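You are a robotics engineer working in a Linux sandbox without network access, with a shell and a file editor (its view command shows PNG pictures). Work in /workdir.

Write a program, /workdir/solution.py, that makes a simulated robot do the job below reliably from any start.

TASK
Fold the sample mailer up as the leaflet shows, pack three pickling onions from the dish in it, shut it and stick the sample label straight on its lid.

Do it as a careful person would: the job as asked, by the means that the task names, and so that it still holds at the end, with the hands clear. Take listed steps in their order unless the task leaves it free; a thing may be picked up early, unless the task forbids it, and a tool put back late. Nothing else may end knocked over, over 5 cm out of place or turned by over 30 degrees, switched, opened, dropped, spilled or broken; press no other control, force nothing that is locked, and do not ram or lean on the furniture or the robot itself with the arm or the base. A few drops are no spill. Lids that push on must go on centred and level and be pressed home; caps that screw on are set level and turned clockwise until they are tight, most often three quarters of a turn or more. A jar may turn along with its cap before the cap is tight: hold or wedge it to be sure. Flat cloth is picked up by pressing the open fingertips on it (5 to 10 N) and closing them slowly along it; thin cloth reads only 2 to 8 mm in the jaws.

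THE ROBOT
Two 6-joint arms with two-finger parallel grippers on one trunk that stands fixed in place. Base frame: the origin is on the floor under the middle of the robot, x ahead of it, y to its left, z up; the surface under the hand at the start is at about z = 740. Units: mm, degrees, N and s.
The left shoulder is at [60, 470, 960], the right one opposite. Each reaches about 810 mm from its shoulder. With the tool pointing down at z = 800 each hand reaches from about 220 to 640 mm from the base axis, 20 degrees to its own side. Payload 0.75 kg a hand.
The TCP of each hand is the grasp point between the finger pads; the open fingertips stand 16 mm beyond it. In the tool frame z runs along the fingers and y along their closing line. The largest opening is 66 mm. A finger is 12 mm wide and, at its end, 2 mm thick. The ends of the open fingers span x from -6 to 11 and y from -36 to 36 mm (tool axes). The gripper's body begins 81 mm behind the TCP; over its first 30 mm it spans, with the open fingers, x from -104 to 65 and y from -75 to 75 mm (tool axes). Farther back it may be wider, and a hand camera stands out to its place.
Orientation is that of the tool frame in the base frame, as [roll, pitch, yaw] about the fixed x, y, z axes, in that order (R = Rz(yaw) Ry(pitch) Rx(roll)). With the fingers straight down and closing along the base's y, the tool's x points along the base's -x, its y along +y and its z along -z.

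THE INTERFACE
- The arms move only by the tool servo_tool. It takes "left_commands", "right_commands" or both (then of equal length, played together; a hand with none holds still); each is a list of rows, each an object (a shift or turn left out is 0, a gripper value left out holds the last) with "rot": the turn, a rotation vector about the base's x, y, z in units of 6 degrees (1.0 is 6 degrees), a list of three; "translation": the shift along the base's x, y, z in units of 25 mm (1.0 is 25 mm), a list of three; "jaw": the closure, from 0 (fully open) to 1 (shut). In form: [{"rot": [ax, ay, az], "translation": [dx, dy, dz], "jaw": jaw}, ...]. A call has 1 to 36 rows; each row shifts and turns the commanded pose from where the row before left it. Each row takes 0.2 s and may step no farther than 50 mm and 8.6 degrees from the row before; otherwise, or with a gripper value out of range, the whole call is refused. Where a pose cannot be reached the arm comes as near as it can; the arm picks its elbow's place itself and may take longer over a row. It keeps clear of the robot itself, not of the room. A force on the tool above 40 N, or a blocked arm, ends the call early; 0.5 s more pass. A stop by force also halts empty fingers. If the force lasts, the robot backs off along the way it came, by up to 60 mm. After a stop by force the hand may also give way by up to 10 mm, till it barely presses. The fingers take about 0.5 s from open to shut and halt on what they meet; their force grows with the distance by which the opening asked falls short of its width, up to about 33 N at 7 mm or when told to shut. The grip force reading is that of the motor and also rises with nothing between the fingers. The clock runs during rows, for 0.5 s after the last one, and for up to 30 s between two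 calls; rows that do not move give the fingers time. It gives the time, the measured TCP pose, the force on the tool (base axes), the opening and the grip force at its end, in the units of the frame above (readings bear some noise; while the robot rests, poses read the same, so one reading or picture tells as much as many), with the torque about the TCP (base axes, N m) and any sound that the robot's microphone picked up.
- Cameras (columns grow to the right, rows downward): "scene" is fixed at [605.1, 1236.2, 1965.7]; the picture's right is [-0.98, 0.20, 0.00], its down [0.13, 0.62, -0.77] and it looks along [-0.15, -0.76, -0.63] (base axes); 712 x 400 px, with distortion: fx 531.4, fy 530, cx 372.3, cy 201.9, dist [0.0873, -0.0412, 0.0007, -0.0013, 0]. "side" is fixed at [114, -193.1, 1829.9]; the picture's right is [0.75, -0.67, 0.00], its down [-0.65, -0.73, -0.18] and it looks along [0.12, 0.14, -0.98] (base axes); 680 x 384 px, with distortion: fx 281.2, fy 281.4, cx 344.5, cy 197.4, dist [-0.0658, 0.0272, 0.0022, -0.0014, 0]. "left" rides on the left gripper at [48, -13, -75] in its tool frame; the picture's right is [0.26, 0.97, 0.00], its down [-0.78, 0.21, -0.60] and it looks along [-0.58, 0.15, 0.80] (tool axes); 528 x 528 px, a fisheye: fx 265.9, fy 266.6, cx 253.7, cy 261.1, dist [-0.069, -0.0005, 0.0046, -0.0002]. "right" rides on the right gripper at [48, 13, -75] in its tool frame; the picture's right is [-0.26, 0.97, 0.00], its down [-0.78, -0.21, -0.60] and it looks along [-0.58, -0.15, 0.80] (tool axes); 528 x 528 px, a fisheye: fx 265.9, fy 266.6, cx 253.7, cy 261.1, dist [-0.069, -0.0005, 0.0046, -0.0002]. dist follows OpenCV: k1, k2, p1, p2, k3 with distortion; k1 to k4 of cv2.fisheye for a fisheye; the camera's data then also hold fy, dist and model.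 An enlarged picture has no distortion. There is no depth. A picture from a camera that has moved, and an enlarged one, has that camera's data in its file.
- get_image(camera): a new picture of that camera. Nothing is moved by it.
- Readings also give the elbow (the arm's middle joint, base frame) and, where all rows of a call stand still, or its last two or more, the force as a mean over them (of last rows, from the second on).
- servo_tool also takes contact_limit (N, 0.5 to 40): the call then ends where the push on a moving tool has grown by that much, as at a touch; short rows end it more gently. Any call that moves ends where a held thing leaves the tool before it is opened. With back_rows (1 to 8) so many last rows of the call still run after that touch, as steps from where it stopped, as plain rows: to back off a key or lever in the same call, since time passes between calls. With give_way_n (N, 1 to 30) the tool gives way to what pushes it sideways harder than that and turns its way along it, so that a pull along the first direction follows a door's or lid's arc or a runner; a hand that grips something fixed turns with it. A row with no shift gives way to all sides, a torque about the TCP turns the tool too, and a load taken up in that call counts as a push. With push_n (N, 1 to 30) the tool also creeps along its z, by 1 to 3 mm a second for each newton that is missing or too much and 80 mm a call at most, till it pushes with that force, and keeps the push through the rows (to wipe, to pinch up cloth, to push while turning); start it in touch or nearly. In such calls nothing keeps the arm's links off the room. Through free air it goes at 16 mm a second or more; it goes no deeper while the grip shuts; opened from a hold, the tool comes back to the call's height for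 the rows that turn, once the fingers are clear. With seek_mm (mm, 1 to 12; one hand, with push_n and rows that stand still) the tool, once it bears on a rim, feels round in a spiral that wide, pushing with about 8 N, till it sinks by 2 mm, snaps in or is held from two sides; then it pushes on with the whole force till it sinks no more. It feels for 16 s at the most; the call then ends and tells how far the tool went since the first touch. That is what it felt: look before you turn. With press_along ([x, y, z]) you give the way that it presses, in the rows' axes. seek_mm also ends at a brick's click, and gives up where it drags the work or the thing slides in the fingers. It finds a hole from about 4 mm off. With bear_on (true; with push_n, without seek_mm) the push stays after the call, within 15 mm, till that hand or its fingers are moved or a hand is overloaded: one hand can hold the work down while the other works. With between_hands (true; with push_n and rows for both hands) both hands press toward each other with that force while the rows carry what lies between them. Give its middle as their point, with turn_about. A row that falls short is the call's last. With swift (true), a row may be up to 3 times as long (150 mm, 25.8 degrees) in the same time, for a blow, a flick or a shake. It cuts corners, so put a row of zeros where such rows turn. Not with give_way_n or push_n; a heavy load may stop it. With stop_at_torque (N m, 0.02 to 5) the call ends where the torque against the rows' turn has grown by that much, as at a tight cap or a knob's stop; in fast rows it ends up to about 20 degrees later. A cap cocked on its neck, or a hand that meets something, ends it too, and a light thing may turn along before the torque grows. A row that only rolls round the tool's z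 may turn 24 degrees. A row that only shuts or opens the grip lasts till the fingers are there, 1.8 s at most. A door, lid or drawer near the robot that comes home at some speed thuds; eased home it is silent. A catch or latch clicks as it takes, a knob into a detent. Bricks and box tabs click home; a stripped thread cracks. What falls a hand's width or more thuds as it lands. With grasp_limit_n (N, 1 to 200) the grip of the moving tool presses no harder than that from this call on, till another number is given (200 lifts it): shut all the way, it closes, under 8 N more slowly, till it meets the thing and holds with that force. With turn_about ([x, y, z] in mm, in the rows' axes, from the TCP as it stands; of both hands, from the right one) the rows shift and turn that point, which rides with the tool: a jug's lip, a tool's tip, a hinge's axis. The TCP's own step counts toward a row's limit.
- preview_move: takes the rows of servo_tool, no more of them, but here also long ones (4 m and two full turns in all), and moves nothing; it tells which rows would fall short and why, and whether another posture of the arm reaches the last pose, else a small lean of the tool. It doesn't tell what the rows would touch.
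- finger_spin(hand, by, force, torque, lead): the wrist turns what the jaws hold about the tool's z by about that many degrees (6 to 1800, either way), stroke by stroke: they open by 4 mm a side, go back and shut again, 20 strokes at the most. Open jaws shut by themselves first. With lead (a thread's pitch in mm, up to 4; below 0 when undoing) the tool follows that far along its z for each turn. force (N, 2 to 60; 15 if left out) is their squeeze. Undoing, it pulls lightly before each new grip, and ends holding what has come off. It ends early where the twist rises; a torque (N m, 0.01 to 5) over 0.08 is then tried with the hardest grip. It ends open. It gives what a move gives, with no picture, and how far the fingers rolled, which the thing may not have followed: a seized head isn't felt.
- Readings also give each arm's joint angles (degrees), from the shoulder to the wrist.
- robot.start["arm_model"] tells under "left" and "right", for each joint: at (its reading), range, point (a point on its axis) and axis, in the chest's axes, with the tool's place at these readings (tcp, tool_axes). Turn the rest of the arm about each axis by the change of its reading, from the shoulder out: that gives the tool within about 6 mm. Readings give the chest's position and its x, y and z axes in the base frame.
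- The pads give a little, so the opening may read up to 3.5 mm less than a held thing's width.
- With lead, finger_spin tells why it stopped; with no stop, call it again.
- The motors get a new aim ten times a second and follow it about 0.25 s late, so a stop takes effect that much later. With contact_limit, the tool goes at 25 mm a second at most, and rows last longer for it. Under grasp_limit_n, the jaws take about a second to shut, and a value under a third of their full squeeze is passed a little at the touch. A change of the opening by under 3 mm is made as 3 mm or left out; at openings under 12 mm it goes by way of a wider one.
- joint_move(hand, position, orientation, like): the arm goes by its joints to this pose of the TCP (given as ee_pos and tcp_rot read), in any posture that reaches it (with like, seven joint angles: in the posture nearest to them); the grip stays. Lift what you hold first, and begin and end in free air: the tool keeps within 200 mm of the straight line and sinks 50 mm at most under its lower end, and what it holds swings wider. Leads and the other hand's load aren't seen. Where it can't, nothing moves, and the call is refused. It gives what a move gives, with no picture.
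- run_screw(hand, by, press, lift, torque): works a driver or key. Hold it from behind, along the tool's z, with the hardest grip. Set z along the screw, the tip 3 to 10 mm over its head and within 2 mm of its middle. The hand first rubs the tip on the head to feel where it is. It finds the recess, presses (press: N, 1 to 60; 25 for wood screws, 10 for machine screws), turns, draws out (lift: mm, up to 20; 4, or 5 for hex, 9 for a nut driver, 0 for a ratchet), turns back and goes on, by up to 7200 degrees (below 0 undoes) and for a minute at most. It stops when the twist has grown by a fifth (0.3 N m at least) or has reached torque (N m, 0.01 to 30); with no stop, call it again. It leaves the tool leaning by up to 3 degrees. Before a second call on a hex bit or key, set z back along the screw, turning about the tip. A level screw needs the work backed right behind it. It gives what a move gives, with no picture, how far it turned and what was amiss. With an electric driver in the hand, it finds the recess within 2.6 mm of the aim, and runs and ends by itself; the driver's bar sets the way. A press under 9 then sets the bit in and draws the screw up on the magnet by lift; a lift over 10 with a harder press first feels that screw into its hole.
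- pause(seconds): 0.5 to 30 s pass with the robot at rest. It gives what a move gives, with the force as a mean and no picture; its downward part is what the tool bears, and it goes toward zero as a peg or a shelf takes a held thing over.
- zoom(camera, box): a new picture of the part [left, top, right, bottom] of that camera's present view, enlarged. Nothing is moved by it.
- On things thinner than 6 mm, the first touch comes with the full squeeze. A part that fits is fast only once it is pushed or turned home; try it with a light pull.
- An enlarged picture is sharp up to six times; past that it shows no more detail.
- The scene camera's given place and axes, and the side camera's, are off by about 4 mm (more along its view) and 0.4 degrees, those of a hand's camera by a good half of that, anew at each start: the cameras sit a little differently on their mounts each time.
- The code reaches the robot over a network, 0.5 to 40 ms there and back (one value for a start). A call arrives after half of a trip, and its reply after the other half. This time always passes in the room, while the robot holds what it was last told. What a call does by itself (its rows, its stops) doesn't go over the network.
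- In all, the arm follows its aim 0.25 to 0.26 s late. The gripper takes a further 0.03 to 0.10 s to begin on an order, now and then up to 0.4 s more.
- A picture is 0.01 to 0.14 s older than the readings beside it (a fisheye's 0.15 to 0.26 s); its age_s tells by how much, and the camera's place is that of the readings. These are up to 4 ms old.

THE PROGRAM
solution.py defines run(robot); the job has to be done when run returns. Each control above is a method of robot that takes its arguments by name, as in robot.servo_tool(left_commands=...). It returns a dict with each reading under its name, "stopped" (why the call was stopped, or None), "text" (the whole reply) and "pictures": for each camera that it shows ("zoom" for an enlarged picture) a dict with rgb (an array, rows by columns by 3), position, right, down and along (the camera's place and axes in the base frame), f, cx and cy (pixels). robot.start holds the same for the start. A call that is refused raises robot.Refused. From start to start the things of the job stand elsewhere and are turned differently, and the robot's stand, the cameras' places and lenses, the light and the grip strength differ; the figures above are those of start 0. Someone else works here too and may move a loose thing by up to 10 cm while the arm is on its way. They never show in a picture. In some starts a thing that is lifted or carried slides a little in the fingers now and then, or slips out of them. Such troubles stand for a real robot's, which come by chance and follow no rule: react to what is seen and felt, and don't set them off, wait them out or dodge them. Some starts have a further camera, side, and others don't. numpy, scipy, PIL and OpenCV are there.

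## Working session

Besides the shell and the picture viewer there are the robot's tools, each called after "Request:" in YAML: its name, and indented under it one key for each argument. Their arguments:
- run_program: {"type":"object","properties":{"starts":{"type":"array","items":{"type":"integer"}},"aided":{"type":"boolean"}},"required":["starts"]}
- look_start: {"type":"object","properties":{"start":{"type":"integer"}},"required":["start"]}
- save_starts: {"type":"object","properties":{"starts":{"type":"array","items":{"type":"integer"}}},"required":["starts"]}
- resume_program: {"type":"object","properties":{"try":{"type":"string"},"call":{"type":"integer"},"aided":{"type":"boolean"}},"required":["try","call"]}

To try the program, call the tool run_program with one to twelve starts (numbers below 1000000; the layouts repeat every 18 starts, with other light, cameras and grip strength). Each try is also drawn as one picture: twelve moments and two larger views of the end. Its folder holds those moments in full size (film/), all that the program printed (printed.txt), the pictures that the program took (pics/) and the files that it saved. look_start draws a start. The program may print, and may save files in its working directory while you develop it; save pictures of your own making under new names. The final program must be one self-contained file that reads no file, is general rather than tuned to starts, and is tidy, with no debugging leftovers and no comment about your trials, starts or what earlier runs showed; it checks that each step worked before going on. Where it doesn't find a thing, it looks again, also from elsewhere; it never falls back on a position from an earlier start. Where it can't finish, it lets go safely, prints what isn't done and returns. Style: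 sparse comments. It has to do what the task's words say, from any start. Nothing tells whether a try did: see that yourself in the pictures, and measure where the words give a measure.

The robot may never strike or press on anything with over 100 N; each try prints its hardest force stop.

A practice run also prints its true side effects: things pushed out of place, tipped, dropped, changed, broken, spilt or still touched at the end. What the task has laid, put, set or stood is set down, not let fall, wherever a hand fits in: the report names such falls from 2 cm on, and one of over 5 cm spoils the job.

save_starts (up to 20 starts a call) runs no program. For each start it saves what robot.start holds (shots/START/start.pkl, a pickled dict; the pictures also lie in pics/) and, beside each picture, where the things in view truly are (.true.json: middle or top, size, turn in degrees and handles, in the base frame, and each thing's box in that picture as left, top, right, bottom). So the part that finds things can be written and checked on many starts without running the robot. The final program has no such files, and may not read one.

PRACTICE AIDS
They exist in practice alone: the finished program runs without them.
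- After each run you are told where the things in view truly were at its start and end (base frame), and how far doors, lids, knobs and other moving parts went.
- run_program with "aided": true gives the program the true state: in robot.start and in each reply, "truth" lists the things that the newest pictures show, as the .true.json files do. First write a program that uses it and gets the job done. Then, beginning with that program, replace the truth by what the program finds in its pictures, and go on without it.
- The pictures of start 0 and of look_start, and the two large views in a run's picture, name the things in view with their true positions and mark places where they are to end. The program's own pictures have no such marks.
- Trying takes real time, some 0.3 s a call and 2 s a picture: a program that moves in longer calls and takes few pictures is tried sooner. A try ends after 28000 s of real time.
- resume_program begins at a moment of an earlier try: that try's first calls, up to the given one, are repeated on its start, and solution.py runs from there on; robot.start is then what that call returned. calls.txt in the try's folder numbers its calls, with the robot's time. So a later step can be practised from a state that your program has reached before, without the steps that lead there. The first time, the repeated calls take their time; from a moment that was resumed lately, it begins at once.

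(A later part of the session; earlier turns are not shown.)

```bash
cd /workdir && L=$(grep -n "^class Bench" solution.py | cut -d: -f1); M=$(grep -n "^class Packer" solution.py | cut -d: -f1); sed -n "${L},${M}p" solution.py | head -c 29500
```

```text
class Bench:
    """Moves given in the mailer's frame. side is 1 for the right hand and -1 for the left, which mirrors u."""

    def __init__(self, rig, mailer):
        self.rig, self.mailer, self.around, self.slack, self.fast = rig, mailer, {}, 1.0, set()

    def hand(self, side):
        return self.rig.right if side > 0 else self.rig.left

    def along(self, side, v):
        return self.mailer.T[:3, :3] @ (vec(side, 1, 1) * v)

    def tool(self, side, at, back, camera=-Y, finger=None, gap=66.0):
        """Tool pose with the shut fingertips at a point, or the tip of the finger that lies toward `finger`."""
        R = aim(-self.along(side, back), self.along(side, camera))
        tip = vec(2, 0, 16)
        if finger is not None:
            tip[1] = np.sign(R[:, 1] @ self.along(side, finger)) * (gap / 2 + 0.5)
        return pose(R, apply(self.mailer.T, vec(side, 1, 1) * at) - R @ tip)

    def above(self, T, height):
        return shifted(T, (0, 0, max(0.0, TABLE + height - T[2, 3])))

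    def rise(self, hands, height):
        paths = {h: [(self.above(h.aimed, height), None, np.zeros(3))] for h in hands if h.aimed[2, 3] < TABLE + height - 2}
        if paths:
            self.rig.fly(paths)

    def things(self, hand):
        """Points on all that a hand has to keep clear of."""
        frames, other = self.mailer.frames(), self.hand(hand.side)
        card = [apply(F, np.vstack([P, EDGE_AT[EDGE_PANEL == k][::2]])) for k, (F, P) in enumerate(zip(frames, PANEL_GRID))]
        gripper = [apply(other.T, box_points(*box)) for box in hull(other.jaw)]
        return np.vstack(card + gripper + [BOUNDS] + list(self.around.values()))

    def cross(self, hand, T, jaw):
        self.rig.swing(hand, hand.route(hand.posture(T), jaw, self.things(hand)), jaw)

    def park(self, *sides, height=100):
        """Takes hands to their own sides of the mailer, from where their cameras see it."""
        self.rise([self.hand(side) for side in sides], height)
        for side in sides:
            mirror = vec(1, -side, 1)
            at = vec(np.clip(self.mailer.place[0] + 20, 385, 420), np.clip(220 - side * self.mailer.place[1], 140, 300), TABLE + 154)
            self.cross(self.hand(side), pose(aim(-lean(50, 90) * mirror, facing(50, 90, 115) * mirror), at * mirror), self.hand(side).jaw)

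    def travel(self, goals, height=60, within=1.5):
        """Each hand rises, crosses over at that height or more, and comes down to its (pose, jaw)."""
        self.rise(goals, height)
        for hand, (T, jaw) in goals.items():
            self.cross(hand, self.above(T, height), jaw)
        self.rig.fly({h: [T] for h, (T, _) in goals.items()}, within=within)

    def go(self, side, T, jaw, height=60):
        self.travel({self.hand(side): (T, jaw)}, height)

    def work(self, paths, **options):
        """A move against the card that must not jam."""
        if stopped := self.rig.move(paths, **options):
            raise Failed(f"a hand jammed on the card: {stopped}")

    def expect(self, **angles):
        self.mailer.angles.update(angles)

    def fasten(self, *names):
        """These creases are now held square, and need not be looked for any more."""
        self.expect(**dict.fromkeys(names, 89.5))
        self.fast.update(names)

    def angle(self, *names):
        return min(self.mailer.angles[name] for name in names)

    def views(self):
        rig, frames = self.rig, self.mailer.frames()
        points = np.vstack([apply(F, P[::4]) for F, P in zip(frames, PANEL_GRID) if len(P)])
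        return rig.close_ups(points, 70) + [rig.shot(hand.name) for hand in rig.hands]

    def look(self, **ranges):
        """Finds the mailer anew, with the named creases anywhere in their ranges. Tells how far it has moved."""
        before, shots = self.mailer, self.views()
        ranges = {name: ends for name, ends in ranges.items() if name not in self.fast}
        free = {name: 3.0 for name, angle in before.angles.items() if abs(angle) > 0.5 and name not in self.fast}
        free.update({name: 8.0 for name in ranges})

        def fitted(guess):
            for shot in shots:
                shot.place()
            return fit(guess, shots, (8, 8, 4), free, (16, 9, 5, 3, 3))

        def best(*guesses):
            return max([(agreement(m, shots), k, m) for k, m in enumerate(fitted(guess) for guess in guesses)])[2]

        def bent(found):
            for name, (low, high) in ranges.items():
                guesses = [Mailer(*found.place, {**found.angles, name: a}) for a in np.arange(low, high + 1, 7.0)]
                guess = max(guesses + [found], key=lambda m: agreement(m, shots, 4) + 8 * (m is found))
                if abs(guess.angles[name] - found.angles[name]) > 7:
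                    found = fitted(guess)
            return found

        found = fitted(before)
        elsewhere = search(before, shots, 120, np.arange(-30, 31, 10))
        if np.abs((elsewhere.place - found.place) * (1, 1, 3)).max() > 14:
            found = best(elsewhere, before)
        found = bent(found)
        if found.support < 120 or np.abs((found.place - before.place) * (1, 1, 2)).max() > 40:
            found = bent(best(found, *(search(before, shots, 160, np.arange(a - 25, a + 26, 10)) for a in range(-120, 181, 60))))
        if found.support < 90:
            raise Lost("the mailer is not to be seen")
        found.place[2] = (found.place[2] + 270) % 360 - 270
        self.mailer = found
        return np.abs((found.place - before.place) * (1, 1, 2)).max()

    def confirm(self):
        """A last look before a hand takes hold of the loose mailer."""
        if self.look() > 12:
            raise Moved("the mailer has been moved")

    def touch(self, goals, force, gap=6):
        """Lowers each hand from over its pose till it presses on what lies there. Tells how much higher that is."""
        rig = self.rig
        rig.move({h: [shifted(T, (0, 0, gap))] * 2 for h, T in goals.items()}, speed=6)
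        heights = {h: [h.T[2, 3] - T[2, 3]] for h, T in goals.items()}
        for h in goals:
            h.command = shifted(h.command, (0, 0, np.clip(heights[h][0] - gap, -6, 3)))
        moving = list(goals)
        for height in [*np.arange(gap - 4.5, 2, -4), *np.arange(1.5, -14, -2)]:
            rig.move({h: [shifted(goals[h], (0, 0, height))] for h in moving}, speed=4)
            for h in moving:
                heights[h].append(h.T[2, 3] - goals[h][2, 3])
            moving = [h for h in moving if heights[h][-1] < height + 2.6 or heights[h][-2] > heights[h][-1] + 0.7]
            if not moving:
                break
        else:
            for h in moving:
                h.local[2] = 0
            raise Failed("a hand felt no surface under it")
        sunk = self.press({h: shifted(T, (0, 0, heights[h][-1])) for h, T in goals.items()}, force)
        return [heights[h][-1] - sunk[h] for h in goals]

    def press(self, goals, force):
        """Pushes down with that force, short of the robot's force stop, following what gives. Tells how far it gave."""
        sunk, pressing, push = dict.fromkeys(goals, 0.0), list(goals), min(force, 10)
        for _ in range(8):
            self.rig.move({h: [(shifted(goals[h], -sunk[h] * Z), None, -push * Z)] for h in pressing})
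            gave = {h: goals[h][2, 3] - sunk[h] - h.T[2, 3] for h in pressing}
            pressing = [h for h in pressing if (push < force or gave[h] > 1.5) and np.linalg.norm(h.force) < 24]
            if not pressing:
                break
            for h in pressing:
                sunk[h] += max(gave[h] - 0.8, 0)
            push = min(force, push + 4)
        return sunk

    def land(self, goals, force, gap=6):
        """A touch at a known level, which also corrects the hands' height, unless they have met something else."""
        for hand, height in zip(goals, self.touch(goals, force, gap)):
            if abs(hand.local[2] - height) < 7:
                hand.local[2] -= height

    def hold(self, side, at, back, camera=-Y, height=60, force=18, gap=6):
        """Presses the card on the table with one hand's shut fingertips."""
        hand, T = self.hand(side), self.tool(side, vec(*at, CARD + 1), back, camera)
        self.go(side, shifted(T, (0, 0, gap + 16)), 1, height)
        if gap < 10:
            self.confirm()
        self.land({hand: T}, force, gap)

    def lift_off(self, *sides):
        hands = [self.hand(side) for side in sides]
        self.rig.move({h: [(shifted(h.aimed, (0, 0, 15)), None, np.zeros(3))] for h in hands}, speed=8)

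    def drag(self, place, point):
        """Slides the card to a place under both hands' fingertips."""
        def tools():
            R = self.mailer.T[:3, :3].T
            return {self.hand(s): self.tool(s, vec(*point), R @ lean(22, -90 * s) * (s, 1, 1), R @ -X * (s, 1, 1)) for s in (1, -1)}

        self.travel({h: (shifted(T, (0, 0, 22)), 1) for h, T in tools().items()})
        self.confirm()
        self.land(tools(), 9)
        first, paths = self.mailer.place, {h: [] for h in self.rig.hands}
        last = tools()
        for t in np.linspace(0.2, 1, 5):
            self.mailer.place = first + (place - first) * t * 1.2
            for h, T in tools().items():
                paths[h].append((T, None, -9 * Z + 3 * unit(T[:3, 3] - last[h][:3, 3] + 1e-6)))
            last = tools()
        self.mailer.place = place
        self.rig.move(paths, speed=16, spin=5)
        self.lift_off(1, -1)

    def lane(self, stage):
        """The place for a stage between the dish and the feeder, and how far off it the mailer may be."""
        x, reach, left, right = ROOM[stage]

        def free(name, side, bands):
            P = self.around[name]
            return min([(side * P[(P[:, 0] > x + a) & (P[:, 0] < x + b), 1]).min(initial=900) - width for a, b, width in bands], default=900)

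        low, high = np.clip([-free("feeder", -1, right), free("dish", 1, left)], *reach)
        y = (low + high) / 2 if low < high else 0.75 * low + 0.25 * high
        return vec(x, y, -90), vec(8, max(5, (high - low) / 2), 4)

    def bring(self, stage, slack=1):
        """Slides the mailer to where there is room for a stage."""
        for tried in range(6):
            place, within = self.lane(stage)
            if np.all(np.abs(self.mailer.place - place) <= within * (slack * self.slack + 0.2 * tried)):
                return
            if self.angle("lid") > 80:
                self.drag(place, (60, 0, 68))
            elif self.clicked:
                side = 1 if 1 in self.clicked and self.mailer.place[1] < -45 else -1
                self.carry(side, place)
                self.let_go(side)
            else:
                self.drag(place, (112, 88, 4) if self.angle("back") < 10 else (136, -5, 4))
            self.park(1, -1, height=70)
            self.look()
        raise Failed("the mailer won't slide to where it can be worked on")

    def scoop(self, side, hinge, out, length, angle, force, camera=-Y, height=60, keep=0.55):
        """Bends a flat flap up: one fingertip bears on its edge and carries it by friction. Tells if it held."""
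        rig, hand, out = self.rig, self.hand(side), vec(*out, 0)
        back = out * sin(8) + Z * cos(8)

        def at(r, a, rise=0.0):
            return self.tool(side, vec(*hinge, 0.3 + rise) + r * (out * cos(a) + Z * sin(a)), back, camera, out)

        def push(a):
            return self.along(side, -0.85 * force * (out * cos(a) + Z * sin(a)))

        self.go(side, at(length + 5, 0, 22), 0, height)
        self.land({hand: at(length + 5, 0)}, 4)
        rig.move({hand: [(at(length, 0), None, push(0) - 4 * Z)]}, speed=3)
        rig.move({hand: [(hand.aimed, 1, push(0) - down * Z) for down in np.repeat((3, 2, 1, 0), 3)]}, grasp_limit_n=force)
        rig.move({hand: [(at(length, a), None, push(a)) for a in (6, 12, 18, 24, 30)]}, speed=3)
        lifted = hand.width
        rig.wait(1.2)
        held = hand.width > max(30, lifted - 7)
        angle = angle if held else 30
        if angle > 30:
            rig.move({hand: [(at(length, a), None, keep * push(a)) for a in np.linspace(30, angle, 5)]}, speed=3, grasp_limit_n=keep * force)
        rig.move({hand: [(at(length + 6, angle), 0, np.zeros(3)), at(length + 16, angle)]}, speed=4, grasp_limit_n=200)
        return held


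def calibrate(rig):
    """Finds the flat blank and, by viewing it from many sides, the errors of the arms and the cameras."""
    def stand(at, z=-Z, x=-X):
        rig.fly({h: [pose(aim(vec(1, h.side, 1) * z, vec(1, h.side, 1) * x), vec(1, h.side, 1) * at)] for h in rig.hands})
        return [rig.shot(h.name) for h in rig.hands]

    def overview():
        return rig.close_ups(np.mgrid[150:601:450, -300:301:600, TABLE:TABLE + 1].reshape(3, -1).T, 0)

    wide = stand((330, 350, 960)) + [rig.shot(name) for name in rig.fixed]
    for shot in wide:
        shot.source.white = shot.table_colour()
    after = overview()
    for _ in range(3):
        shots = list(before := after)
        for at, z, x in (((330, 130, 900), (0, 0, -1), (-1, 0, 0)), ((330, 130, 860), (0, -0.2, -1), (0, 1, 0)),
                         ((330, 130, 840), (0, -0.6, -1), (1, 0.8, 0)), ((330, 130, 860), (0, -0.2, -1), (0, 1, 0)),
                         ((300, 130, 860), (-0.3, -0.5, -1), (-1, 0, 0)), ((300, 130, 860), (0.4, 0, -1), (-1, -1, 0))):
            shots += stand(at, z, x)
        stand((330, 350, 960))
        after = overview()
        changed = sum(np.sum((a.card > 0.8) & (b.clear > 0.8)) for a, b in zip(before, after)) / sum(a.card.sum() for a in before)
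        if changed < 0.01:
            break
    mailer = search(Mailer(300, 0, -90), shots, 180, np.arange(-180, 180, 10))
    spreads = {source: source.spread for source in rig.sources.values()}
    for reaches in ((40, 30, 20, 10, 5, 3), (6, 3, 3)):
        for source, spread in spreads.items():
            source.spread = spread
        for shot in shots:
            shot.place()
        mailer = fit(mailer, shots, (15, 15, 6), reaches=reaches, learn=True)
    if mailer.support < 300:
        raise Failed("the flat mailer is not to be seen")
    return mailer


def suffix(side):
    return "R" if side > 0 else "L"


def arc(a, r):
    """A point at that angle and distance from a side wall's foot."""
    return 98.3 + r * cos(a), 1.5 + r * sin(a)


class Folder(Bench):
    """The folds of the leaflet. Creases spring back by nearly half, so each is bent well past square."""

    def __init__(self, rig, mailer):
        super().__init__(rig, mailer)
        self.pressed, self.rolled, self.clicked = {}, set(), set()

    def steady(self, side):
        """Holds the mailer by its base, between the raised walls."""
        self.hold(side, (39, -5), lean(23, -15), vec(0.5, 1, 0), height=90)

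    def pin_base(self, gap=6):
        """Holds the base near the back wall, where the front wall won't reach."""
        self.hold(-1, (-28, 30), lean(28), vec(0.1, 1, 0), height=90, gap=gap)

    def pin_strip(self):
        """Holds the mailer by its flat left strip, clear of the walls that fold over the base."""
        self.hold(-1, (189, 8), lean(25, 17), facing(25, 17, 90), height=100)

    def wall_pose(self, end, a, r, u, roll, heading=0.0, tilt=58.0, force=0.0, gap=66.0, side=1):
        """A hand's lower finger outside the back (end 1) or front wall, at an angle and a distance from its foot."""
        flip, out, inward = vec(1, end, 1), vec(0, cos(a), sin(a)), vec(0, -sin(a), cos(a))
        T = self.tool(side, flip * (vec(u, 56.5, 1.5) + r * out - 2 * inward), flip * lean(tilt, heading),
                      vec(0, -cos(roll), -end * sin(roll)), flip * vec(0, sin(roll), -cos(roll)), gap)
        return T, 1 - gap / 66, self.along(side, force * flip * inward)

    def bear(self, name, at, radius, rest):
        """Presses a wall down till the finger has truly come to its angle: further, if the wall came to rest short before."""
        hand = self.hand(1)
        angle = self.pressed[name] + (88 - rest) / 0.7 if name in self.pressed else 154
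        for a in range(150, 180, 3):
            stopped = self.rig.move({hand: [at(a)]}, speed=4)
            self.pressed[name] = a + np.degrees((hand.T - hand.aimed)[:3, 3] @ unit(at(a)[2]) / radius)
            if stopped or self.pressed[name] > angle - 1 or np.linalg.norm(hand.force) > 30:
                break

    def lift_back(self):
        """Bends the lid's right wing off the table, slips a finger under it, and raises lid and back wall."""
        rig, hand, at = self.rig, self.hand(1), partial(self.wall_pose, 1)
        self.travel({hand: (self.tool(1, vec(150, 60, 70), lean(10)), 0)})
        if self.angle("wingR") < 4.5:
            self.hold(-1, (30, 180), lean(35), force=14)
            for v in (187, 184, 190):
                self.scoop(1, (87.3, v), (1, 0), 55.2, 30, 4.5)
                self.look(wingR=(0, 20))
                if self.angle("wingR") > 4.5:
                    break
            self.lift_off(-1)
        self.hold(-1, (51, -12), lean(46, -15), facing(46, -15, 12))
        self.go(1, at(3, 130, 160, 0)[0], 0)
        # A wing that has been bent far is too limp to lift the lid, so the finger then stays low till it is past the crease.
        under = ((4, 110), (12, 95), (25, 82), (45, 75)) if self.angle("wingR") < 14 else ((2, 84), (6, 74), (25, 72), (45, 72))
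        rig.move({hand: [at(a, 130, u, 0) for a, u in ((1.5, 150), (1.5, 130), under[0])]}, speed=6)
        rig.move({hand: [at(a, 131 - a / 4, u, a, max(0, a / 4 - 6)) for a, u in under[1:]]
                  + [at(70, 115, 70, 70, 10), at(98, 110, 70, 90, 12), at(110, 102, 70, 94, 14, 57, 1)]}, speed=6, spin=4)
        self.expect(back=48)
        rig.move({hand: [at(70, 115, 70, 70, 10), at(40, 120, 70, 50, 5)]}, speed=8)
        rig.fly({hand: [at(38, 115, 175, 50, 5)]}, speed=15)
        self.look(back=(0, 70))
        if self.angle("back") < 30:
            raise Failed("the finger missed the lid")
        self.lift_off(-1)

    def behind_back(self, u, side=1):
        a = self.mailer.angles["back"] - 14
        return self.wall_pose(1, a, 108, u, a + 10, 8, side=side)

    def straddle_back(self, side):
        """Brings a hand's fingers to either side of the lid."""
        self.go(side, self.behind_back(180, side)[0], 0, 100)
        self.rig.fly({self.hand(side): [self.behind_back(70, side)]}, speed=15)

    def crease_back(self, hard):
        """Turns the back wall over toward the base, and presses it if it is to stand upright."""
        rig, hand, at, rest = self.rig, self.hand(1), partial(self.wall_pose, 1), self.angle("back")
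        self.straddle_back(1)
        over = [at(95, 96, 70, 90, 12), at(120, 84, 72, 100, 25, 52, 1), at(140 if hard else 130, 73, 76, 106, 33, 47, 2)]
        self.expect(back=130)
        rig.move({hand: over}, speed=6, spin=4)
        if hard:
            self.bear("back", lambda a: at(a, 68, 76, 106, 35, 46, 5), 68, rest)
        self.expect(**{"back": 85, "backearL": -20, "backearR": -20} if hard else {"back": 60})
        rig.move({hand: [(T, 0, np.zeros(3)) for T, _, _ in over[::-1]] + [self.behind_back(u) for u in (70, 180)]}, speed=10)

    def rock(self):
        """Tips the mailer back by its lid, which lifts all of its front off the table. Tells the way back."""
        rig, hand = self.rig, self.hand(-1)

        def at(a):
            return self.tool(-1, vec(55, 50.5 + 130 * cos(a), 1.5 + 130 * sin(a)), lean(40, -50), facing(40, -50, -90))

        first = self.mailer.angles["back"]
        self.go(-1, at(first + 9), 1, 120)
        self.confirm()
        a = first - 16
        for _ in range(5):
            rig.move({hand: [at(a)]}, speed=5)
            self.expect(back=a - 4)
            self.look(back=(a - 14, first), tilt=(0, 28))
            if 12.5 < self.mailer.angles["tilt"] < 21:
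                return [at(a + 12), at(first + 12)]
            a = max(a + self.mailer.angles["tilt"] - 17, 25)
        raise Failed("the mailer won't tip back")

    def lift_front(self):
        """Slips a finger under the tipped front wall, presses the base back down and raises the wall."""
        rig, hand, at = self.rig, self.hand(1), partial(self.wall_pose, -1)
        release = self.rock()
        self.go(1, at(18, 56, 156, 3, 0, 62)[0], 0)
        rig.move({hand: [at(20, 48, 110, 8, 0, 66), at(22, 45, 78, 14, 0, 66)]}, speed=10)
        rig.move({self.hand(-1): release}, speed=8)
        self.expect(back=self.mailer.angles["back"] + self.mailer.angles["tilt"], tilt=0)
        self.pin_base(20)
        self.look(front=(0, 40), frontearR=(0, 40), back=(45, 80))
        rig.move({hand: [at(30, 46, 76, 28, 0, 65), at(45, 48, 74, 45, 5, 62)]}, speed=5, spin=4)

    def straddle_front(self):
        at, a = partial(self.wall_pose, -1), min(self.mailer.angles["front"] - 18, 62)
        self.go(1, at(a, 85, 72, a + 14, 5)[0], 0, 110)
        self.rig.fly({self.hand(1): [at(a, 50, 72, a + 14, 5)]}, speed=12)

    def crease_front(self):
        """Turns the front wall, which the right hand straddles, over onto the base and presses it."""
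        rig, hand, at, rest = self.rig, self.hand(1), partial(self.wall_pose, -1), self.angle("front")
        over = [at(70, 50, 72, 72, 10), at(95, 50, 72, 88, 12), at(120, 51, 72, 84, 16, 54, 1, 50), at(140, 52, 72, 78, 18, 49, 3, 40)]
        self.expect(front=145)
        rig.move({hand: over}, speed=5, spin=4)
        self.bear("front", lambda a: at(a, 53, 72, 76, 18, 48, 5, 40), 53, rest)
        self.expect(front=83, frontearL=-18, frontearR=-18)
        rig.move({hand: [(T, jaw, np.zeros(3)) for T, jaw, _ in over[:0:-1]] + [at(66, r, 72, 80, 5) for r in (50, 90)]}, speed=10)

    def ear(self, side, end, force):
        """end is 1 at the back wall and -1 at the front wall."""
        rig, hand, wall = self.rig, self.hand(side), "back" if end > 0 else "front"
        name = wall + "ear" + suffix(side)

        def at(a, r, w, force=0.0):
            out, inward = vec(cos(a), -end * sin(a), 0), vec(-sin(a), -end * cos(a), 0)
            tip = vec(95, end * 58.5, w) + r * out - (3 + 6 * abs(cos(a))) * inward
            tilt, heading = np.interp(a, (-50, -20, 30, 60), (55, 50, 50, 46)), np.interp(a, (30, 110), (-10, -17 - 7 * end))
            T = self.tool(side, tip, lean(tilt, heading), facing(tilt, heading, 0))
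            return T, 1, self.along(side, force * (inward - 0.3 * Z))

        first = -50 if self.angle(name) < 40 else min(self.angle(name), 80) - 26
        self.go(side, at(first, 50, 70)[0], 1, height=70)
        rig.fly({hand: [at(first, 44, 41)[0]]})
        self.expect(**{name: 130})
        path = [at(a, r, w, 0.02 * a) for a, r, w in ((0, 42, 37), (30, 42, 31), (55, 40, 19), (80, 38, 13), (105, 38, 11), (130, 38, 11))
                if a > first]
        rig.move({hand: path + [at(153 + 6 * end + force, 38, 11, force)]}, speed=6)
        rig.wait(1)
        # A finger that drags on the floor stops short.
        for w in (15, 18):
            if (hand.T - hand.aimed)[:2, 3] @ unit(hand.push[:2]) > -2:
                break
            rig.move({hand: [at(130, 38, w, 2.6), at(153 + 6 * end + force, 38, w, force)]}, speed=6)
            rig.wait(1)
        self.expect(**{name: 87, wall: min(self.angle(wall), 77)})
        rig.move({hand: [at(a, r, w) for a, r, w in ((125, 40, 12), (100, 42, 16), (70, 48, 25), (45, 57, 42), (35, 62, 70))]}, speed=10)
        self.look()

    def right_up(self):
        """Folding the ears leaves the walls leaning out; a nudge by the left hand brings them back to where they were creased."""
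        rig, hand = self.rig, self.hand(-1)

        def front(a):
            return self.tool(-1, vec(62, -65 - 52 * cos(a), 52 * sin(a)), lean(20, -40)), 1

        aims = {"front": 94 if -1 in self.rolled else 89, "back": 88.5}
        for tried in range(3):
            short = [name for name, least in (("front", 85 if tried else 180), ("back", 86)) if self.angle(name) < least]
            if "front" in short:
                clear = min(self.angle("front"), 80) - 16
                self.go(-1, *front(clear), 100)
                rig.move({hand: [front(aims["front"])] * 2}, speed=4)
                rig.move({hand: [front(clear)]}, speed=8)
            if "back" in short:
                self.straddle_back(-1)
                rig.move({hand: [self.wall_pose(1, aims["back"], 100, 70, 90, 12, side=-1)] * 2}, speed=6, spin=4)
                rig.move({hand: [self.behind_back(u, -1) for u in (70, 180)]}, speed=10)
            if short:
                self.expect(**dict.fromkeys(short, 86))
                self.look(front=(70, 95), back=(70, 95))
            for name in short:
                aims[name] = min(95, aims[name] + np.clip(87.5 - self.angle(name), 0, 4))

    def roll_pose(self, side, u, w, tilt, gap, pitch=0.0, inward=0.0, down=0.0):
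        """The tip of the finger that is nearer the mailer's middle; the jaws lie across a side wall."""
        T = self.tool(side, vec(u, pitch / 3 - 5, w), turn(X, pitch) @ lean(tilt), -Y, -X, gap)
        return T, 1 - gap / 66, self.along(side, -vec(inward, 0, down))

    def loosen(self, side):
        """Bends a side strip off the table."""
        s = suffix(side)
        for v, keep in ((0, 0.55), (-5, 0.7), (5, 0.85), (0, 0.7)):
            self.scoop(side, (166.6, v), (1, 0), 67.7, 66, 4.5, height=75, keep=keep)
            self.look(**{"inner" + s: (0, 50), "top" + s: (0, 30)})
            if self.mailer.angles["inner" + s] + self.mailer.angles["top" + s] > 15:
                return
        raise Failed("a side wall won't come off the table")

    def sweep(self, side):
        """Sweeps a loosened strip upright once. Tells if that has bent its foot, which an ear in the way prevents."""
        rig, hand, s = self.rig, self.hand(side), suffix(side)

        def ramp(u, w, tilt, force=0):
            return self.tool(side, vec(u, 0, w), lean(tilt), -Y, X), 0, self.along(side, -force * X)

        rig.fly({hand: [ramp(238, 55, 12), ramp(232, 14, 16)]})
        rig.move({hand: [ramp(207, 14, 28, 1)] + [ramp(*arc(a, 100), 28, 1) for a in range(15, 91, 15)]}, speed=6)
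        rig.move({hand: [ramp(*p) for p in ((*arc(70, 106), 25), (170, 95, 20), (200, 140, 15), (235, 140, 15))]}, speed=14)
        self.look(**{"outer" + s: (0, 50), "inner" + s: (10, 60)}, front=(60, 95), back=(60, 95))
        return self.angle("outer" + s) > 8

    def clear_ears(self, side):
        for end, name in ((-1, "frontear"), (1, "backear")):
            self.expect(**{name + suffix(side): 70})
            self.ear(side, end, 4)
        self.go(side, self.tool(side, vec(238, 0, 110), lean(12)), 0, 110)

    def strip_path(self, side, *points):
        return {self.hand(side): [self.roll_pose(side, *p) for p in points]}

    def raise_strip(self, side):
        """Stands a loosened strip up against the ears and breaks its top over them."""
        rig, hand, path = self.rig, self.hand(side), partial(self.strip_path, side)
        self.go(side, *self.roll_pose(side, 225, 130, 25, 30)[:2], 110)
        rig.fly(path((215, 62, 38, 30), (195, 52, 38, 30), (*arc(28, 88), 38, 30)), within=1.5)
        rig.move(path((*arc(40, 74), 38, 30, 0, 1), (*arc(60, 74), 38, 45, 0, 1), (*arc(80, 74), 33, 58, 0, 2),
                      (97, 75, 30, 58, 0, 3)), speed=4, spin=4)
        # Pressing close to the inner crease makes the top crease give instead; too close, and neither gives.
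        for inward in np.arange(3) * 3 + (2 if side > 0 else 0):
            for u, w, *rest in ((93, 74, 30, 58, 0, 3, 2), (90, 71, 30, 58, 0, 3, 4), (88, 67, 28, 58, 5, 2, 5),
                                (87, 63, 25, 58, 10, 1, 5), (86, 58, 20, 58, 16, 0, 4)):
                rig.move(path(*[(u - inward, w, *rest)] * 2), speed=3, spin=4)
                if (hand.T - hand.aimed)[2, 3] > max(7.5, 70.5 - w):
                    break
            else:
                return self.work(path((76, 50, 14, 50, 22), (60, 34, 13, 48, 26)), speed=4, spin=4)
            rig.move(path((95 - inward, 79, 30, 58, 0, 2), (91 - inward, 77, 30, 58, 0, 3)), speed=4, spin=4)
        raise Failed("the top of a side wall won't bend")

    def stand_roll(self, side):
        """The outer finger stands a rolled wall up, if it has sprung open."""
        path = partial(self.strip_path, side)
        self.go(side, *self.roll_pose(side, 112, 115, 55, 66)[:2], 100)
        self.rig.fly(path((110, 92, 55, 66)))
        self.rig.move(path((68, 92, 55, 66, 0, 1), (80, 80, 57, 42, 0, 1)), speed=6)

    def press_ridge(self, side):
        """The face of the inner finger presses the top of a rolled wall flat."""
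        rig, hand, path = self.rig, self.hand(side), partial(self.strip_path, side)
        self.stand_roll(side)
        rig.move(path((84, 70, 58, 36, 0, 1, 2)), speed=6)
        for w, down in ((66, 6), (64, 11), (63, 15)):
            rig.move(path(*[(83, w, 58, 36, 0, 1, down)] * 2), speed=3)
            if np.linalg.norm(hand.force) > 24:
                break
        rig.move(path((83, 80, 58, 50), (105, 120, 50, 60)), speed=10)

    def tuck_in(self, side):
        """Pinches the inner wall against the outer one and drags it down, so that its tabs drop into their slots."""
        rig, hand, path = self.rig, self.hand(side), partial(self.strip_path, side)
        self.work(path((58, 20, 12, 46, 26)), speed=4, spin=4)
        self.work(path(*[(u, 20, 8, gap, 26) for 
```

Request:
run_program:
  starts: [228,229,230,231,232,233,234,235,236,237,238,239]
  aided: false

```text
start 228: the program ran to its end; ended at 1233 s after 932 calls; force stops 0; side effects: none; picture: runs/150_start228/film.png
truly, at the start (base frame, mm): sample mailer middle [316.0, -47.0, 741.0], turned -95.0 degrees; pickling onion middle [337.0, 317.0, 765.0], turned 68.0 degrees; sample mailer inside top [320.0, -47.0, 743.0], turned -95.0 degrees; pickling onion middle [406.0, 285.0, 764.0], turned 68.0 degrees; pickling onion middle [265.0, 341.0, 763.0], turned 68.0 degrees; sample label middle [273.0, -409.0, 815.0], turned -108.0 degrees; sample mailer back wall middle [405.0, -55.0, 741.0], turned to -0.0 degrees (shut 90.0, open 0.0); sample mailer right back ear middle [393.0, -174.0, 741.0], turned to 0.0 degrees (shut 90.0, open 0.0); sample mailer right outer wall middle [305.0, -177.0, 741.0], turned to -0.0 degrees (shut 90.0, open 0.0); dish middle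 [335.0, 313.0, 749.0], turned 68.0 degrees; sample mailer front wall middle [228.0, -39.0, 741.0], turned to 0.0 degrees (shut 90.0, open 0.0); sample mailer lid middle [492.0, -62.0, 741.0], turned to -0.0 degrees (shut 90.0, open 0.0); sample mailer right wall top middle [301.0, -213.0, 741.0], turned to 0.0 degrees (shut 90.0, open 0.0); sample mailer left back ear middle [414.0, 65.0, 741.0], turned to 0.0 degrees (shut 90.0, open 0.0); sample mailer right front ear middle [218.0, -159.0, 741.0], turned to -0.0 degrees (shut 90.0, open 0.0); sample mailer left outer wall middle [327.0, 84.0, 741.0], turned to -0.0 degrees (shut 90.0, open 0.0)
truly, at the end (base frame, mm): sample mailer middle [390.0, -22.0, 741.0], turned -84.0 degrees; pickling onion middle [410.0, 34.0, 763.0], turned 7.0 degrees; sample mailer inside top [394.0, -21.0, 743.0], turned -84.0 degrees; pickling onion middle [425.0, -67.0, 764.0], turned 5.0 degrees; pickling onion middle [383.0, -20.0, 762.0], turned -175.0 degrees; sample label middle [384.0, -41.0, 806.0], turned -84.0 degrees; sample mailer left wall top middle [379.0, 73.0, 806.0], turned to 91.6 degrees (shut 90.0, open 0.0); sample mailer right wall top middle [400.0, -116.0, 807.0], turned to 89.8 degrees (shut 90.0, open 0.0); sample mailer left outer wall middle [379.0, 76.0, 774.0], turned to 89.6 degrees (shut 90.0, open 0.0); sample mailer right outer wall middle [400.0, -120.0, 774.0], turned to 89.6 degrees (shut 90.0, open 0.0); sample mailer left inner wall middle [379.0, 69.0, 774.0], turned to 87.8 degrees (shut 90.0, open 0.0); sample mailer left lid wing middle [381.0, 60.0, 781.0], turned to 102.5 degrees (shut 90.0, open 0.0); sample mailer right inner wall middle [400.0, -112.0, 775.0], turned to 89.6 degrees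 (shut 90.0, open 0.0); sample mailer left front ear middle [347.0, 69.0, 773.0], turned to 89.5 degrees (shut 90.0, open 0.0); sample mailer right lid wing middle [400.0, -102.0, 781.0], turned to 103.1 degrees (shut 90.0, open 0.0); dish middle [335.0, 313.0, 749.0], turned 68.0 degrees
truly, parts that move: sample mailer back wall turns from 90 (shut) to 0 (open) degrees: -0 at the start, -0 to 103.6 on the way, 91.2 at the end; sample mailer right back ear turns from 90 (shut) to 0 (open) degrees: 0 at the start, -45.1 to 157.1 on the way, 89.5 at the end; sample mailer right outer wall turns from 90 (shut) to 0 (open) degrees: -0 at the start, -1.8 to 90.5 on the way, 89.6 at the end; sample mailer front wall turns from 90 (shut) to 0 (open) degrees: 0 at the start, 0 to 154.2 on the way, 89.2 at the end; sample mailer lid turns from 90 (shut) to 0 (open) degrees: -0 at the start, -1.6 to 91.5 on the way, 91.2 at the end; sample mailer right wall top turns from 90 (shut) to 0 (open) degrees: 0 at the start, 0 to 98.2 on the way, 89.8 at the end; sample mailer left back ear turns from 90 (shut) to 0 (open) degrees: 0 at the start, -45.1 to 161.7 on the way, 89.5 at the end; sample mailer right front ear turns from 90 (shut) to 0 (open) degrees: -0 at the start, -48.9 to 163.1 on the way, 89.5 at the end

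start 229: the program ran to its end; ended at 1271 s after 974 calls; force stops 1, the hardest at 40 N; side effects: none; picture: runs/150_start229/film.png
truly, at the start (base frame, mm): sample mailer middle [324.0, -72.0, 741.0], turned -81.0 degrees; pickling onion middle [346.0, 261.0, 765.0], turned -86.0 degrees; sample mailer inside top [328.0, -72.0, 743.0], turned -81.0 degrees; pickling onion middle [270.0, 261.0, 764.0], turned -86.0 degrees; pickling onion middle [422.0, 270.0, 763.0], turned -86.0 degrees; sample label middle [254.0, -446.0, 815.0], turned -94.0 degrees; sample mailer left inner wall middle [291.0, 127.0, 741.0], turned to 0.0 degrees (shut 90.0, open 0.0); sample mailer left wall top middle [297.0, 92.0, 741.0], turned to 0.0 degrees (shut 90.0, open 0.0); sample mailer front wall middle [236.0, -87.0, 741.0], turned to 0.0 degrees (shut 90.0, open 0.0); sample mailer left outer wall middle [302.0, 57.0, 741.0], turned to -0.0 degrees (shut 90.0, open 0.0); dish middle [346.0, 266.0, 749.0], turned -86.0 degrees; sample mailer left back ear middle [391.0, 60.0, 741.0], turned to 0.0 degrees (shut 90.0, open 0.0); sample mailer left front ear middle [218.0, 32.0, 741.0], turned to -0.0 degrees (shut 90.0, open 0.0); sample mailer back wall middle [412.0, -58.0, 741.0], turned to -0.0 degrees (shut 90.0, open 0.0); sample mailer right front ear middle [257.0, -205.0, 741.0], turned to -0.0 degrees (shut 90.0, open 0.0); sample mailer right outer wall middle [345.0, -202.0, 741.0], turned to -0.0 degrees (shut 90.0, open 0.0)
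truly, at the end (base frame, mm): sample mailer middle [385.0, -29.0, 741.0], turned -86.0 degrees; pickling onion middle [382.0, 18.0, 762.0], turned 176.0 degrees; sample mailer inside top [389.0, -29.0, 743.0], turned -86.0 degrees; pickling onion middle [410.0, -84.0, 764.0], turned -174.0 degrees; pickling onion middle [372.0, -33.0, 762.0], turned 5.0 degrees; sample label middle [381.0, -49.0, 806.0], turned -86.0 degrees; sample mailer left wall top middle [377.0, 66.0, 807.0], turned to 90.2 degrees (shut 90.0, open 0.0); sample mailer right wall top middle [392.0, -124.0, 806.0], turned to 93.4 degrees (shut 90.0, open 0.0); sample mailer left outer wall middle [377.0, 69.0, 774.0], turned to 89.6 degrees (shut 90.0, open 0.0); sample mailer left inner wall middle [377.0, 62.0, 775.0], turned to 89.2 degrees (shut 90.0, open 0.0); sample mailer left lid wing middle [379.0, 52.0, 781.0], turned to 102.4 degrees (shut 90.0, open 0.0); dish middle [346.0, 266.0, 749.0], turned -86.0 degrees; sample mailer left front ear middle [345.0, 63.0, 773.0], turned to 89.5 degrees (shut 90.0, open 0.0); sample mailer right outer wall middle [392.0, -127.0, 774.0], turned to 89.6 degrees (shut 90.0, open 0.0); sample mailer right inner wall middle [392.0, -120.0, 774.0], turned to 85.9 degrees (shut 90.0, open 0.0); sample mailer right lid wing middle [392.0, -111.0, 781.0], turned to 102.2 degrees (shut 90.0, open 0.0)
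truly, parts that move: sample mailer left inner wall turns from 90 (shut) to 0 (open) degrees: 0 at the start, -0.3 to 109.6 on the way, 89.2 at the end; sample mailer left wall top turns from 90 (shut) to 0 (open) degrees: 0 at the start, -0.8 to 99.6 on the way, 90.2 at the end; sample mailer front wall turns from 90 (shut) to 0 (open) degrees: 0 at the start, 0 to 152 on the way, 89.2 at the end; sample mailer left outer wall turns from 90 (shut) to 0 (open) degrees: -0 at the start, -0.1 to 90.4 on the way, 89.6 at the end; sample mailer left back ear turns from 90 (shut) to 0 (open) degrees: 0 at the start, -44.4 to 163.2 on the way, 89.5 at the end; sample mailer left front ear turns from 90 (shut) to 0 (open) degrees: -0 at the start, -20.8 to 167.1 on the way, 89.5 at the end; sample mailer back wall turns from 90 (shut) to 0 (open) degrees: -0 at the start, -0 to 104.6 on the way, 91.2 at the end; sample mailer right front ear turns from 90 (shut) to 0 (open) degrees: -0 at the start, -42 to 162.4 on the way, 89.5 at the end

start 230: the program ran to its end; ended at 1350 s after 1033 calls; force stops 1, the hardest at 40 N; side effects: none; picture: runs/150_start230/film.png
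truly, at the start (base frame, mm): sample mailer middle [330.0, 52.0, 741.0], turned -119.0 degrees; pickling onion middle [322.0, 351.0, 765.0], turned -93.0 degrees; sample mailer inside top [333.0, 50.0, 743.0], turned -119.0 degrees; pickling onion middle [247.0, 361.0, 764.0], turned -93.0 degrees; pickling onion middle [398.0, 352.0, 763.0], turned -93.0 degrees; sample label middle [322.0, -322.0, 815.0], turned -87.0 degrees; sample mailer right outer wall middle [267.0, -63.0, 741.0], turned to -0.0 degrees (shut 90.0, open 0.0); sample mailer front wall middle [252.0, 95.0, 741.0], turned to 0.0 degrees (shut 90.0, open 0.0); sample mailer right front ear middle [195.0, -11.0, 741.0], turned to -0.0 degrees (shut 90.0, open 0.0); sample mailer right wall top middle [250.0, -94.0, 741.0], turned to 0.0 degrees (shut 90.0, open 0.0); sample mailer back wall middle [408.0, 9.0, 741.0], turned to -0.0 degrees (shut 90.0, open 0.0); sample mailer right back ear middle [349.0, -95.0, 741.0], turned to 0.0 degrees (shut 90.0, open 0.0); sample mailer right inner wall middle [233.0, -125.0, 741.0], turned to 0.0 degrees (shut 90.0, open 0.0); sample mailer left front ear middle [311.0, 199.0, 741.0], turned to -0.0 degrees (shut 90.0, open 0.0); sample mailer left outer wall middle [393.0, 167.0, 741.0], turned to -0.0 degrees (shut 90.0, open 0.0); sample mailer right lid wing middle [432.0, -130.0, 741.0], turned to 0.0 degrees (shut 90.0, open 0.0)
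truly, at the end (base frame, mm): sample mailer middle [395.0, -28.0, 741.0], turned -79.0 degrees; pickling onion middle [408.0, 31.0, 764.0], turned -175.0 degrees; sample mailer inside top [399.0, -28.0, 743.0], turned -79.0 degrees; pickling onion middle [426.0, -76.0, 762.0], turned -167.0 degrees; pickling onion middle [381.0, -28.0, 763.0], turned 103.0 degrees; sample label middle [400.0, -47.0, 806.0], turned -80.0 degrees; label feeder middle [360.0, -320.0, 777.0], turned -87.0 degrees; sample mailer left wall top middle [377.0, 65.0, 806.0], turned to 90.8 degrees (shut 90.0, open 0.0); sample mailer right wall top middle [413.0, -122.0, 806.0], turned to 93.3 degrees (shut 90.0, open 0.0); sample mailer left outer wall middle [376.0, 68.0, 774.0], turned to 89.6 degrees (shut 90.0, open 0.0); sample mailer right outer wall middle [414.0, -125.0, 774.0], turned to 89.6 degrees (shut 90.0, open 0.0); sample mailer left inner wall middle [377.0, 61.0, 774.0], turned to 88.6 degrees (shut 90.0, open 0.0); sample mailer left lid wing middle [380.0, 52.0, 781.0], turned to 102.5 degrees (shut 90.0, open 0.0); sample mailer right inner wall middle [412.0, -118.0, 774.0], turned to 86.0 degrees (shut 90.0, open 0.0); sample mailer right lid wing middle [411.0, -108.0, 781.0], turned to 103.1 degrees (shut 90.0, open 0.0); dish middle [323.0, 356.0, 749.0], turned -93.0 degrees
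truly, parts that move: sample mailer right outer wall turns from 90 (shut) to 0 (open) degrees: -0 at the start, -0.8 to 90.5 on the way, 89.6 at the end; sample mailer front wall turns from 90 (shut) to 0 (open) degrees: 0 at the start, 0 to 153.3 on the way, 89.2 at the end; sample mailer right front ear turns from 90 (shut) to 0 (open) degrees: -0 at the start, -48.5 to 165.7 on the way, 89.5 at the end; sample mailer right wall top turns from 90 (shut) to 0 (open) degrees: 0 at the start, 0 to 98.9 on the way, 93.3 at the end; sample mailer back wall turns from 90 (shut) to 0 (open) degrees: -0 at the start, -0 to 103.7 on the way, 91.2 at the end; sample mailer right back ear turns from 90 (shut) to 0 (open) degrees: 0 at the start, -49.9 to 157.4 on the way, 89.5 at the end; sample mailer right inner wall turns from 90 (shut) to 0 (open) degrees: 0 at the start, -0.1 to 108.6 on the way, 86 at the end; sample mailer left front ear turns from 90 (shut) to 0 (open) degrees: -0 at the start, -52.3 to 164.9 on the way, 89.5 at the end

start 231: the program ran to its end; ended at 1257 s after 965 calls; force stops 0; side effects: none; picture: runs/150_start231/film.png
truly, at the start (base frame, mm): sample mailer middle [329.0, 24.0, 741.0], turned -114.0 degrees; pickling onion middle [259.0, 331.0, 764.0], turned -97.0 degrees; sample mailer inside top [332.0, 22.0, 743.0], turned -114.0 degrees; pickling onion middle [333.0, 317.0, 765.0], turned -97.0 degrees; pickling onion middle [409.0, 313.0, 763.0], turned -97.0 degrees; sample label middle [319.0, -429.0, 815.0], turned -53.0 degrees; sample mailer right back ear middle [359.0, -121.0, 741.0], turned to 0.0 degrees (shut 90.0, open 0.0); sample mailer right outer wall middle [275.0, -95.0, 741.0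], turned to -0.0 degrees (shut 90.0, open 0.0); sample mailer back wall middle [410.0, -13.0, 741.0], turned to -0.0 degrees (shut 90.0, open 0.0); sample mailer right wall top middle [260.0, -128.0, 741.0], turned to 0.0 degrees (shut 90.0, open 0.0); sample mailer right lid wing middle [444.0, -150.0, 741.0], turned to 0.0 degrees (shut 90.0, open 0.0); sample mailer right inner wall middle [246.0, -160.0, 741.0], turned to 0.0 degrees (shut 90.0, open 0.0); sample mailer left inner wall middle [412.0, 208.0, 741.0], turned to 0.0 degrees (shut 90.0, open 0.0); sample mailer lid middle [490.0, -49.0, 741.0], turned to -0.0 degrees (shut 90.0, open 0.0); dish middle [334.0, 322.0, 749.0], turned -97.0 degrees; sample mailer right front ear middle [199.0, -49.0, 741.0], turned to -0.0 degrees (shut 90.0, open 0.0)
truly, at the end (base frame, mm): sample mailer middle [399.0, -26.0, 741.0], turned -82.0 degrees; pickling onion middle [412.0, 27.0, 762.0], turned -173.0 degrees; sample mailer inside top [403.0, -25.0, 743.0], turned -82.0 degrees; pickling onion middle [426.0, -79.0, 764.0], turned -168.0 degrees; pickling onion middle [388.0, -28.0, 763.0], turned 9.0 degrees; sample label middle [399.0, -45.0, 806.0], turned -82.0 degrees; sample mailer left wall top middle [386.0, 69.0, 806.0], turned to 92.2 degrees (shut 90.0, open 0.0); sample mailer right wall top middle [413.0, -120.0, 807.0], turned to 88.6 degrees (shut 90.0, open 0.0); sample mailer left outer wall middle [386.0, 72.0, 774.0], turned to 89.6 degrees (shut 90.0, open 0.0); sample mailer right outer wall middle [413.0, -123.0, 774.0], turned to 89.6 degrees (shut 90.0, open 0.0); sample mailer left inner wall middle [387.0, 65.0, 774.0], turned to 87.2 degrees (shut 90.0, open 0.0); sample mailer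 left lid wing middle [389.0, 56.0, 781.0], turned to 102.4 degrees (shut 90.0, open 0.0); sample mailer right inner wall middle [412.0, -116.0, 775.0], turned to 90.8 degrees (shut 90.0, open 0.0); sample mailer right lid wing middle [412.0, -107.0, 781.0], turned to 101.9 degrees (shut 90.0, open 0.0); label feeder middle [349.0, -406.0, 777.0], turned -53.0 degrees; dish middle [334.0, 322.0, 749.0], turned -97.0 degrees
truly, parts that move: sample mailer right back ear turns from 90 (shut) to 0 (open) degrees: 0 at the start, -46.6 to 160.1 on the way, 89.5 at the end; sample mailer right outer wall turns from 90 (shut) to 0 (open) degrees: -0 at the start, -0.7 to 90.5 on the way, 89.6 at the end; sample mailer back wall turns from 90 (shut) to 0 (open) degrees: -0 at the start, -0 to 104.3 on the way, 91.2 at the end; sample mailer right wall top turns from 90 (shut) to 0 (open) degrees: 0 at the start, 0 to 99.4 on the way, 88.6 at the end; sample mailer right lid wing turns from 90 (shut) to 0 (open) degrees: 0 at the start, -8.1 to 172 on the way, 101.9 at the end; sample mailer right inner wall turns from 90 (shut) to 0 (open) degrees: 0 at the start, -0.1 to 105.6 on the way, 90.8 at the end; sample mailer left inner wall turns from 90 (shut) to 0 (open) degrees: 0 at the start, -0.4 to 108.5 on the way, 87.2 at the end; sample mailer lid turns from 90 (shut) to 0 (open) degrees: -0 at the start, -6.1 to 91.5 on the way, 91.2 at the end

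start 232: the program ran to its end; ended at 1336 s after 1032 calls; force stops 2, the hardest at 40 N; side effects: none; picture: runs/150_start232/film.png
truly, at the start (base frame, mm): sample mailer middle [251.0, -28.0, 741.0], turned -77.0 degrees; pickling onion middle [300.0, 266.0, 763.0], turned 99.0 degrees; sample mailer inside top [255.0, -27.0, 743.0], turned -77.0 degrees; pickling onion middle [374.0, 282.0, 765.0], turned 99.0 degrees; pickling onion middle [450.0, 288.0, 764.0], turned 99.0 degrees; sample label middle [319.0, -439.0, 815.0], turned -66.0 degrees; sample mailer right back ear middle [364.0, -124.0, 741.0], turned to 0.0 degrees (shut 90.0, open 0.0); sample mailer right outer wall middle [281.0, -155.0, 741.0], turned to -0.0 degrees (shut 90.0, open 0.0); sample mailer right wall top middle [290.0, -190.0, 741.0], turned to 0.0 degrees (shut 90.0, open 0.0); sample mailer back wall middle [338.0, -7.0, 741.0], turned to -0.0 degrees (shut 90.0, open 0.0); sample mailer right inner wall middle [298.0, -225.0, 741.0], turned to 0.0 degrees (shut 90.0, open 0.0); dish middle [375.0, 277.0, 749.0], turned 99.0 degrees; sample mailer right lid wing middle [448.0, -95.0, 741.0], turned to 0.0 degrees (shut 90.0, open 0.0); sample mailer right front ear middle [194.0, -165.0, 741.0], turned to -0.0 degrees (shut 90.0, open 0.0); sample mailer lid middle [422.0, 13.0, 741.0], turned to -0.0 degrees (shut 90.0, open 0.0); sample mailer left lid wing middle [397.0, 121.0, 741.0], turned to 0.0 degrees (shut 90.0, open 0.0)
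truly, at the end (base frame, mm): sample mailer middle [391.0, -35.0, 741.0], turned -83.0 degrees; pickling onion middle [412.0, 19.0, 762.0], turned 8.0 degrees; sample mailer inside top [394.0, -34.0, 743.0], turned -83.0 degrees; pickling onion middle [426.0, -85.0, 764.0], turned 11.0 degrees; pickling onion middle [381.0, -38.0, 763.0], turned 10.0 degrees; sample label middle [382.0, -53.0, 805.0], turned -83.0 degrees; sample mailer left wall top middle [380.0, 60.0, 806.0], turned to 92.0 degrees (shut 90.0, open 0.0); sample mailer right wall top middle [401.0, -129.0, 806.0], turned to 92.8 degrees (shut 90.0, open 0.0); sample mailer left outer wall middle [379.0, 63.0, 774.0], turned to 89.6 degrees (shut 90.0, open 0.0); sample mailer left inner wall middle [380.0, 56.0, 774.0], turned to 87.3 degrees (shut 90.0, open 0.0); sample mailer left lid wing middle [382.0, 47.0, 781.0], turned to 102.4 degrees (shut 90.0, open 0.0); sample mailer right outer wall middle [402.0, -133.0, 774.0], turned to 89.6 degrees (shut 90.0, open 0.0); sample mailer right front ear middle [370.0, -133.0, 773.0], turned to 89.5 degrees (shut 90.0, open 0.0); dish middle [375.0, 277.0, 749.0], turned 99.0 degrees; sample mailer right inner wall middle [401.0, -125.0, 774.0], turned to 86.5 degrees (shut 90.0, open 0.0); sample mailer right lid wing middle [401.0, -116.0, 781.0], turned to 103.1 degrees (shut 90.0, open 0.0)
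truly, parts that move: sample mailer right back ear turns from 90 (shut) to 0 (open) degrees: 0 at the start, -42.7 to 158.6 on the way, 89.5 at the end; sample mailer right outer wall turns from 90 (shut) to 0 (open) degrees: -0 at the start, -0.8 to 90.4 on the way, 89.6 at the end; sample mailer right wall top turns from 90 (shut) to 0 (open) degrees: 0 at the start, 0 to 99.7 on the way, 92.8 at the end; sample mailer back wall turns from 90 (shut) to 0 (open) degrees: -0 at the start, -0 to 102.9 on the way, 91.2 at the end; sample mailer right inner wall turns from 90 (shut) to 0 (open) degrees: 0 at the start, 0 to 106.1 on the way, 86.5 at the end; sample mailer right lid wing turns from 90 (shut) to 0 (open) degrees: 0 at the start, -4 to 172 on the way, 103.1 at the end; sample mailer right front ear turns from 90 (shut) to 0 (open) degrees: -0 at the start, -50.4 to 164 on the way, 89.5 at the end; sample mailer lid turns from 90 (shut) to 0 (open) degrees: -0 at the start, -6.2 to 91.5 on the way, 91.2 at the end

start 233: the program ran to its end; ended at 1322 s after 1011 calls; force stops 2, the hardest at 40 N; side effects: none; picture: runs/150_start233/film.png
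truly, at the start (base frame, mm): sample mailer middle [231.0, 23.0, 741.0], turned -91.0 degrees; pickling onion middle [349.0, 339.0, 765.0], turned 30.0 degrees; sample mailer inside top [235.0, 23.0, 743.0], turned -91.0 degrees; pickling onion middle [307.0, 403.0, 763.0], turned 30.0 degrees; pickling onion middle [383.0, 271.0, 764.0], turned 30.0 degrees; sample label middle [311.0, -379.0, 815.0], turned -124.0 degrees; sample mailer right back ear middle [315.0, -99.0, 741.0], turned to 0.0 degrees (shut 90.0, open 0.0); sample mailer right lid wing middle [405.0, -92.0, 741.0], turned to 0.0 degrees (shut 90.0, open 0.0); sample mailer back wall middle [320.0, 21.0, 741.0], turned to -0.0 degrees (shut 90.0, open 0.0); sample mailer lid middle [407.0, 19.0, 741.0], turned to -0.0 degrees (shut 90.0, open 0.0); dish middle [345.0, 337.0, 749.0], turned 30.0 degrees; sample mailer right outer wall middle [228.0, -108.0, 741.0], turned to -0.0 degrees (shut 90.0, open 0.0); sample mailer right wall top middle [227.0, -144.0, 741.0], turned to 0.0 degrees (shut 90.0, open 0.0); sample mailer tuck flap middle [491.0, 17.0, 741.0], turned to -0.0 degrees (shut 90.0, open 0.0); sample mailer right inner wall middle [226.0, -179.0, 741.0], turned to 0.0 degrees (shut 90.0, open 0.0); sample mailer left lid wing middle [410.0, 130.0, 741.0], turned to 0.0 degrees (shut 90.0, open 0.0)
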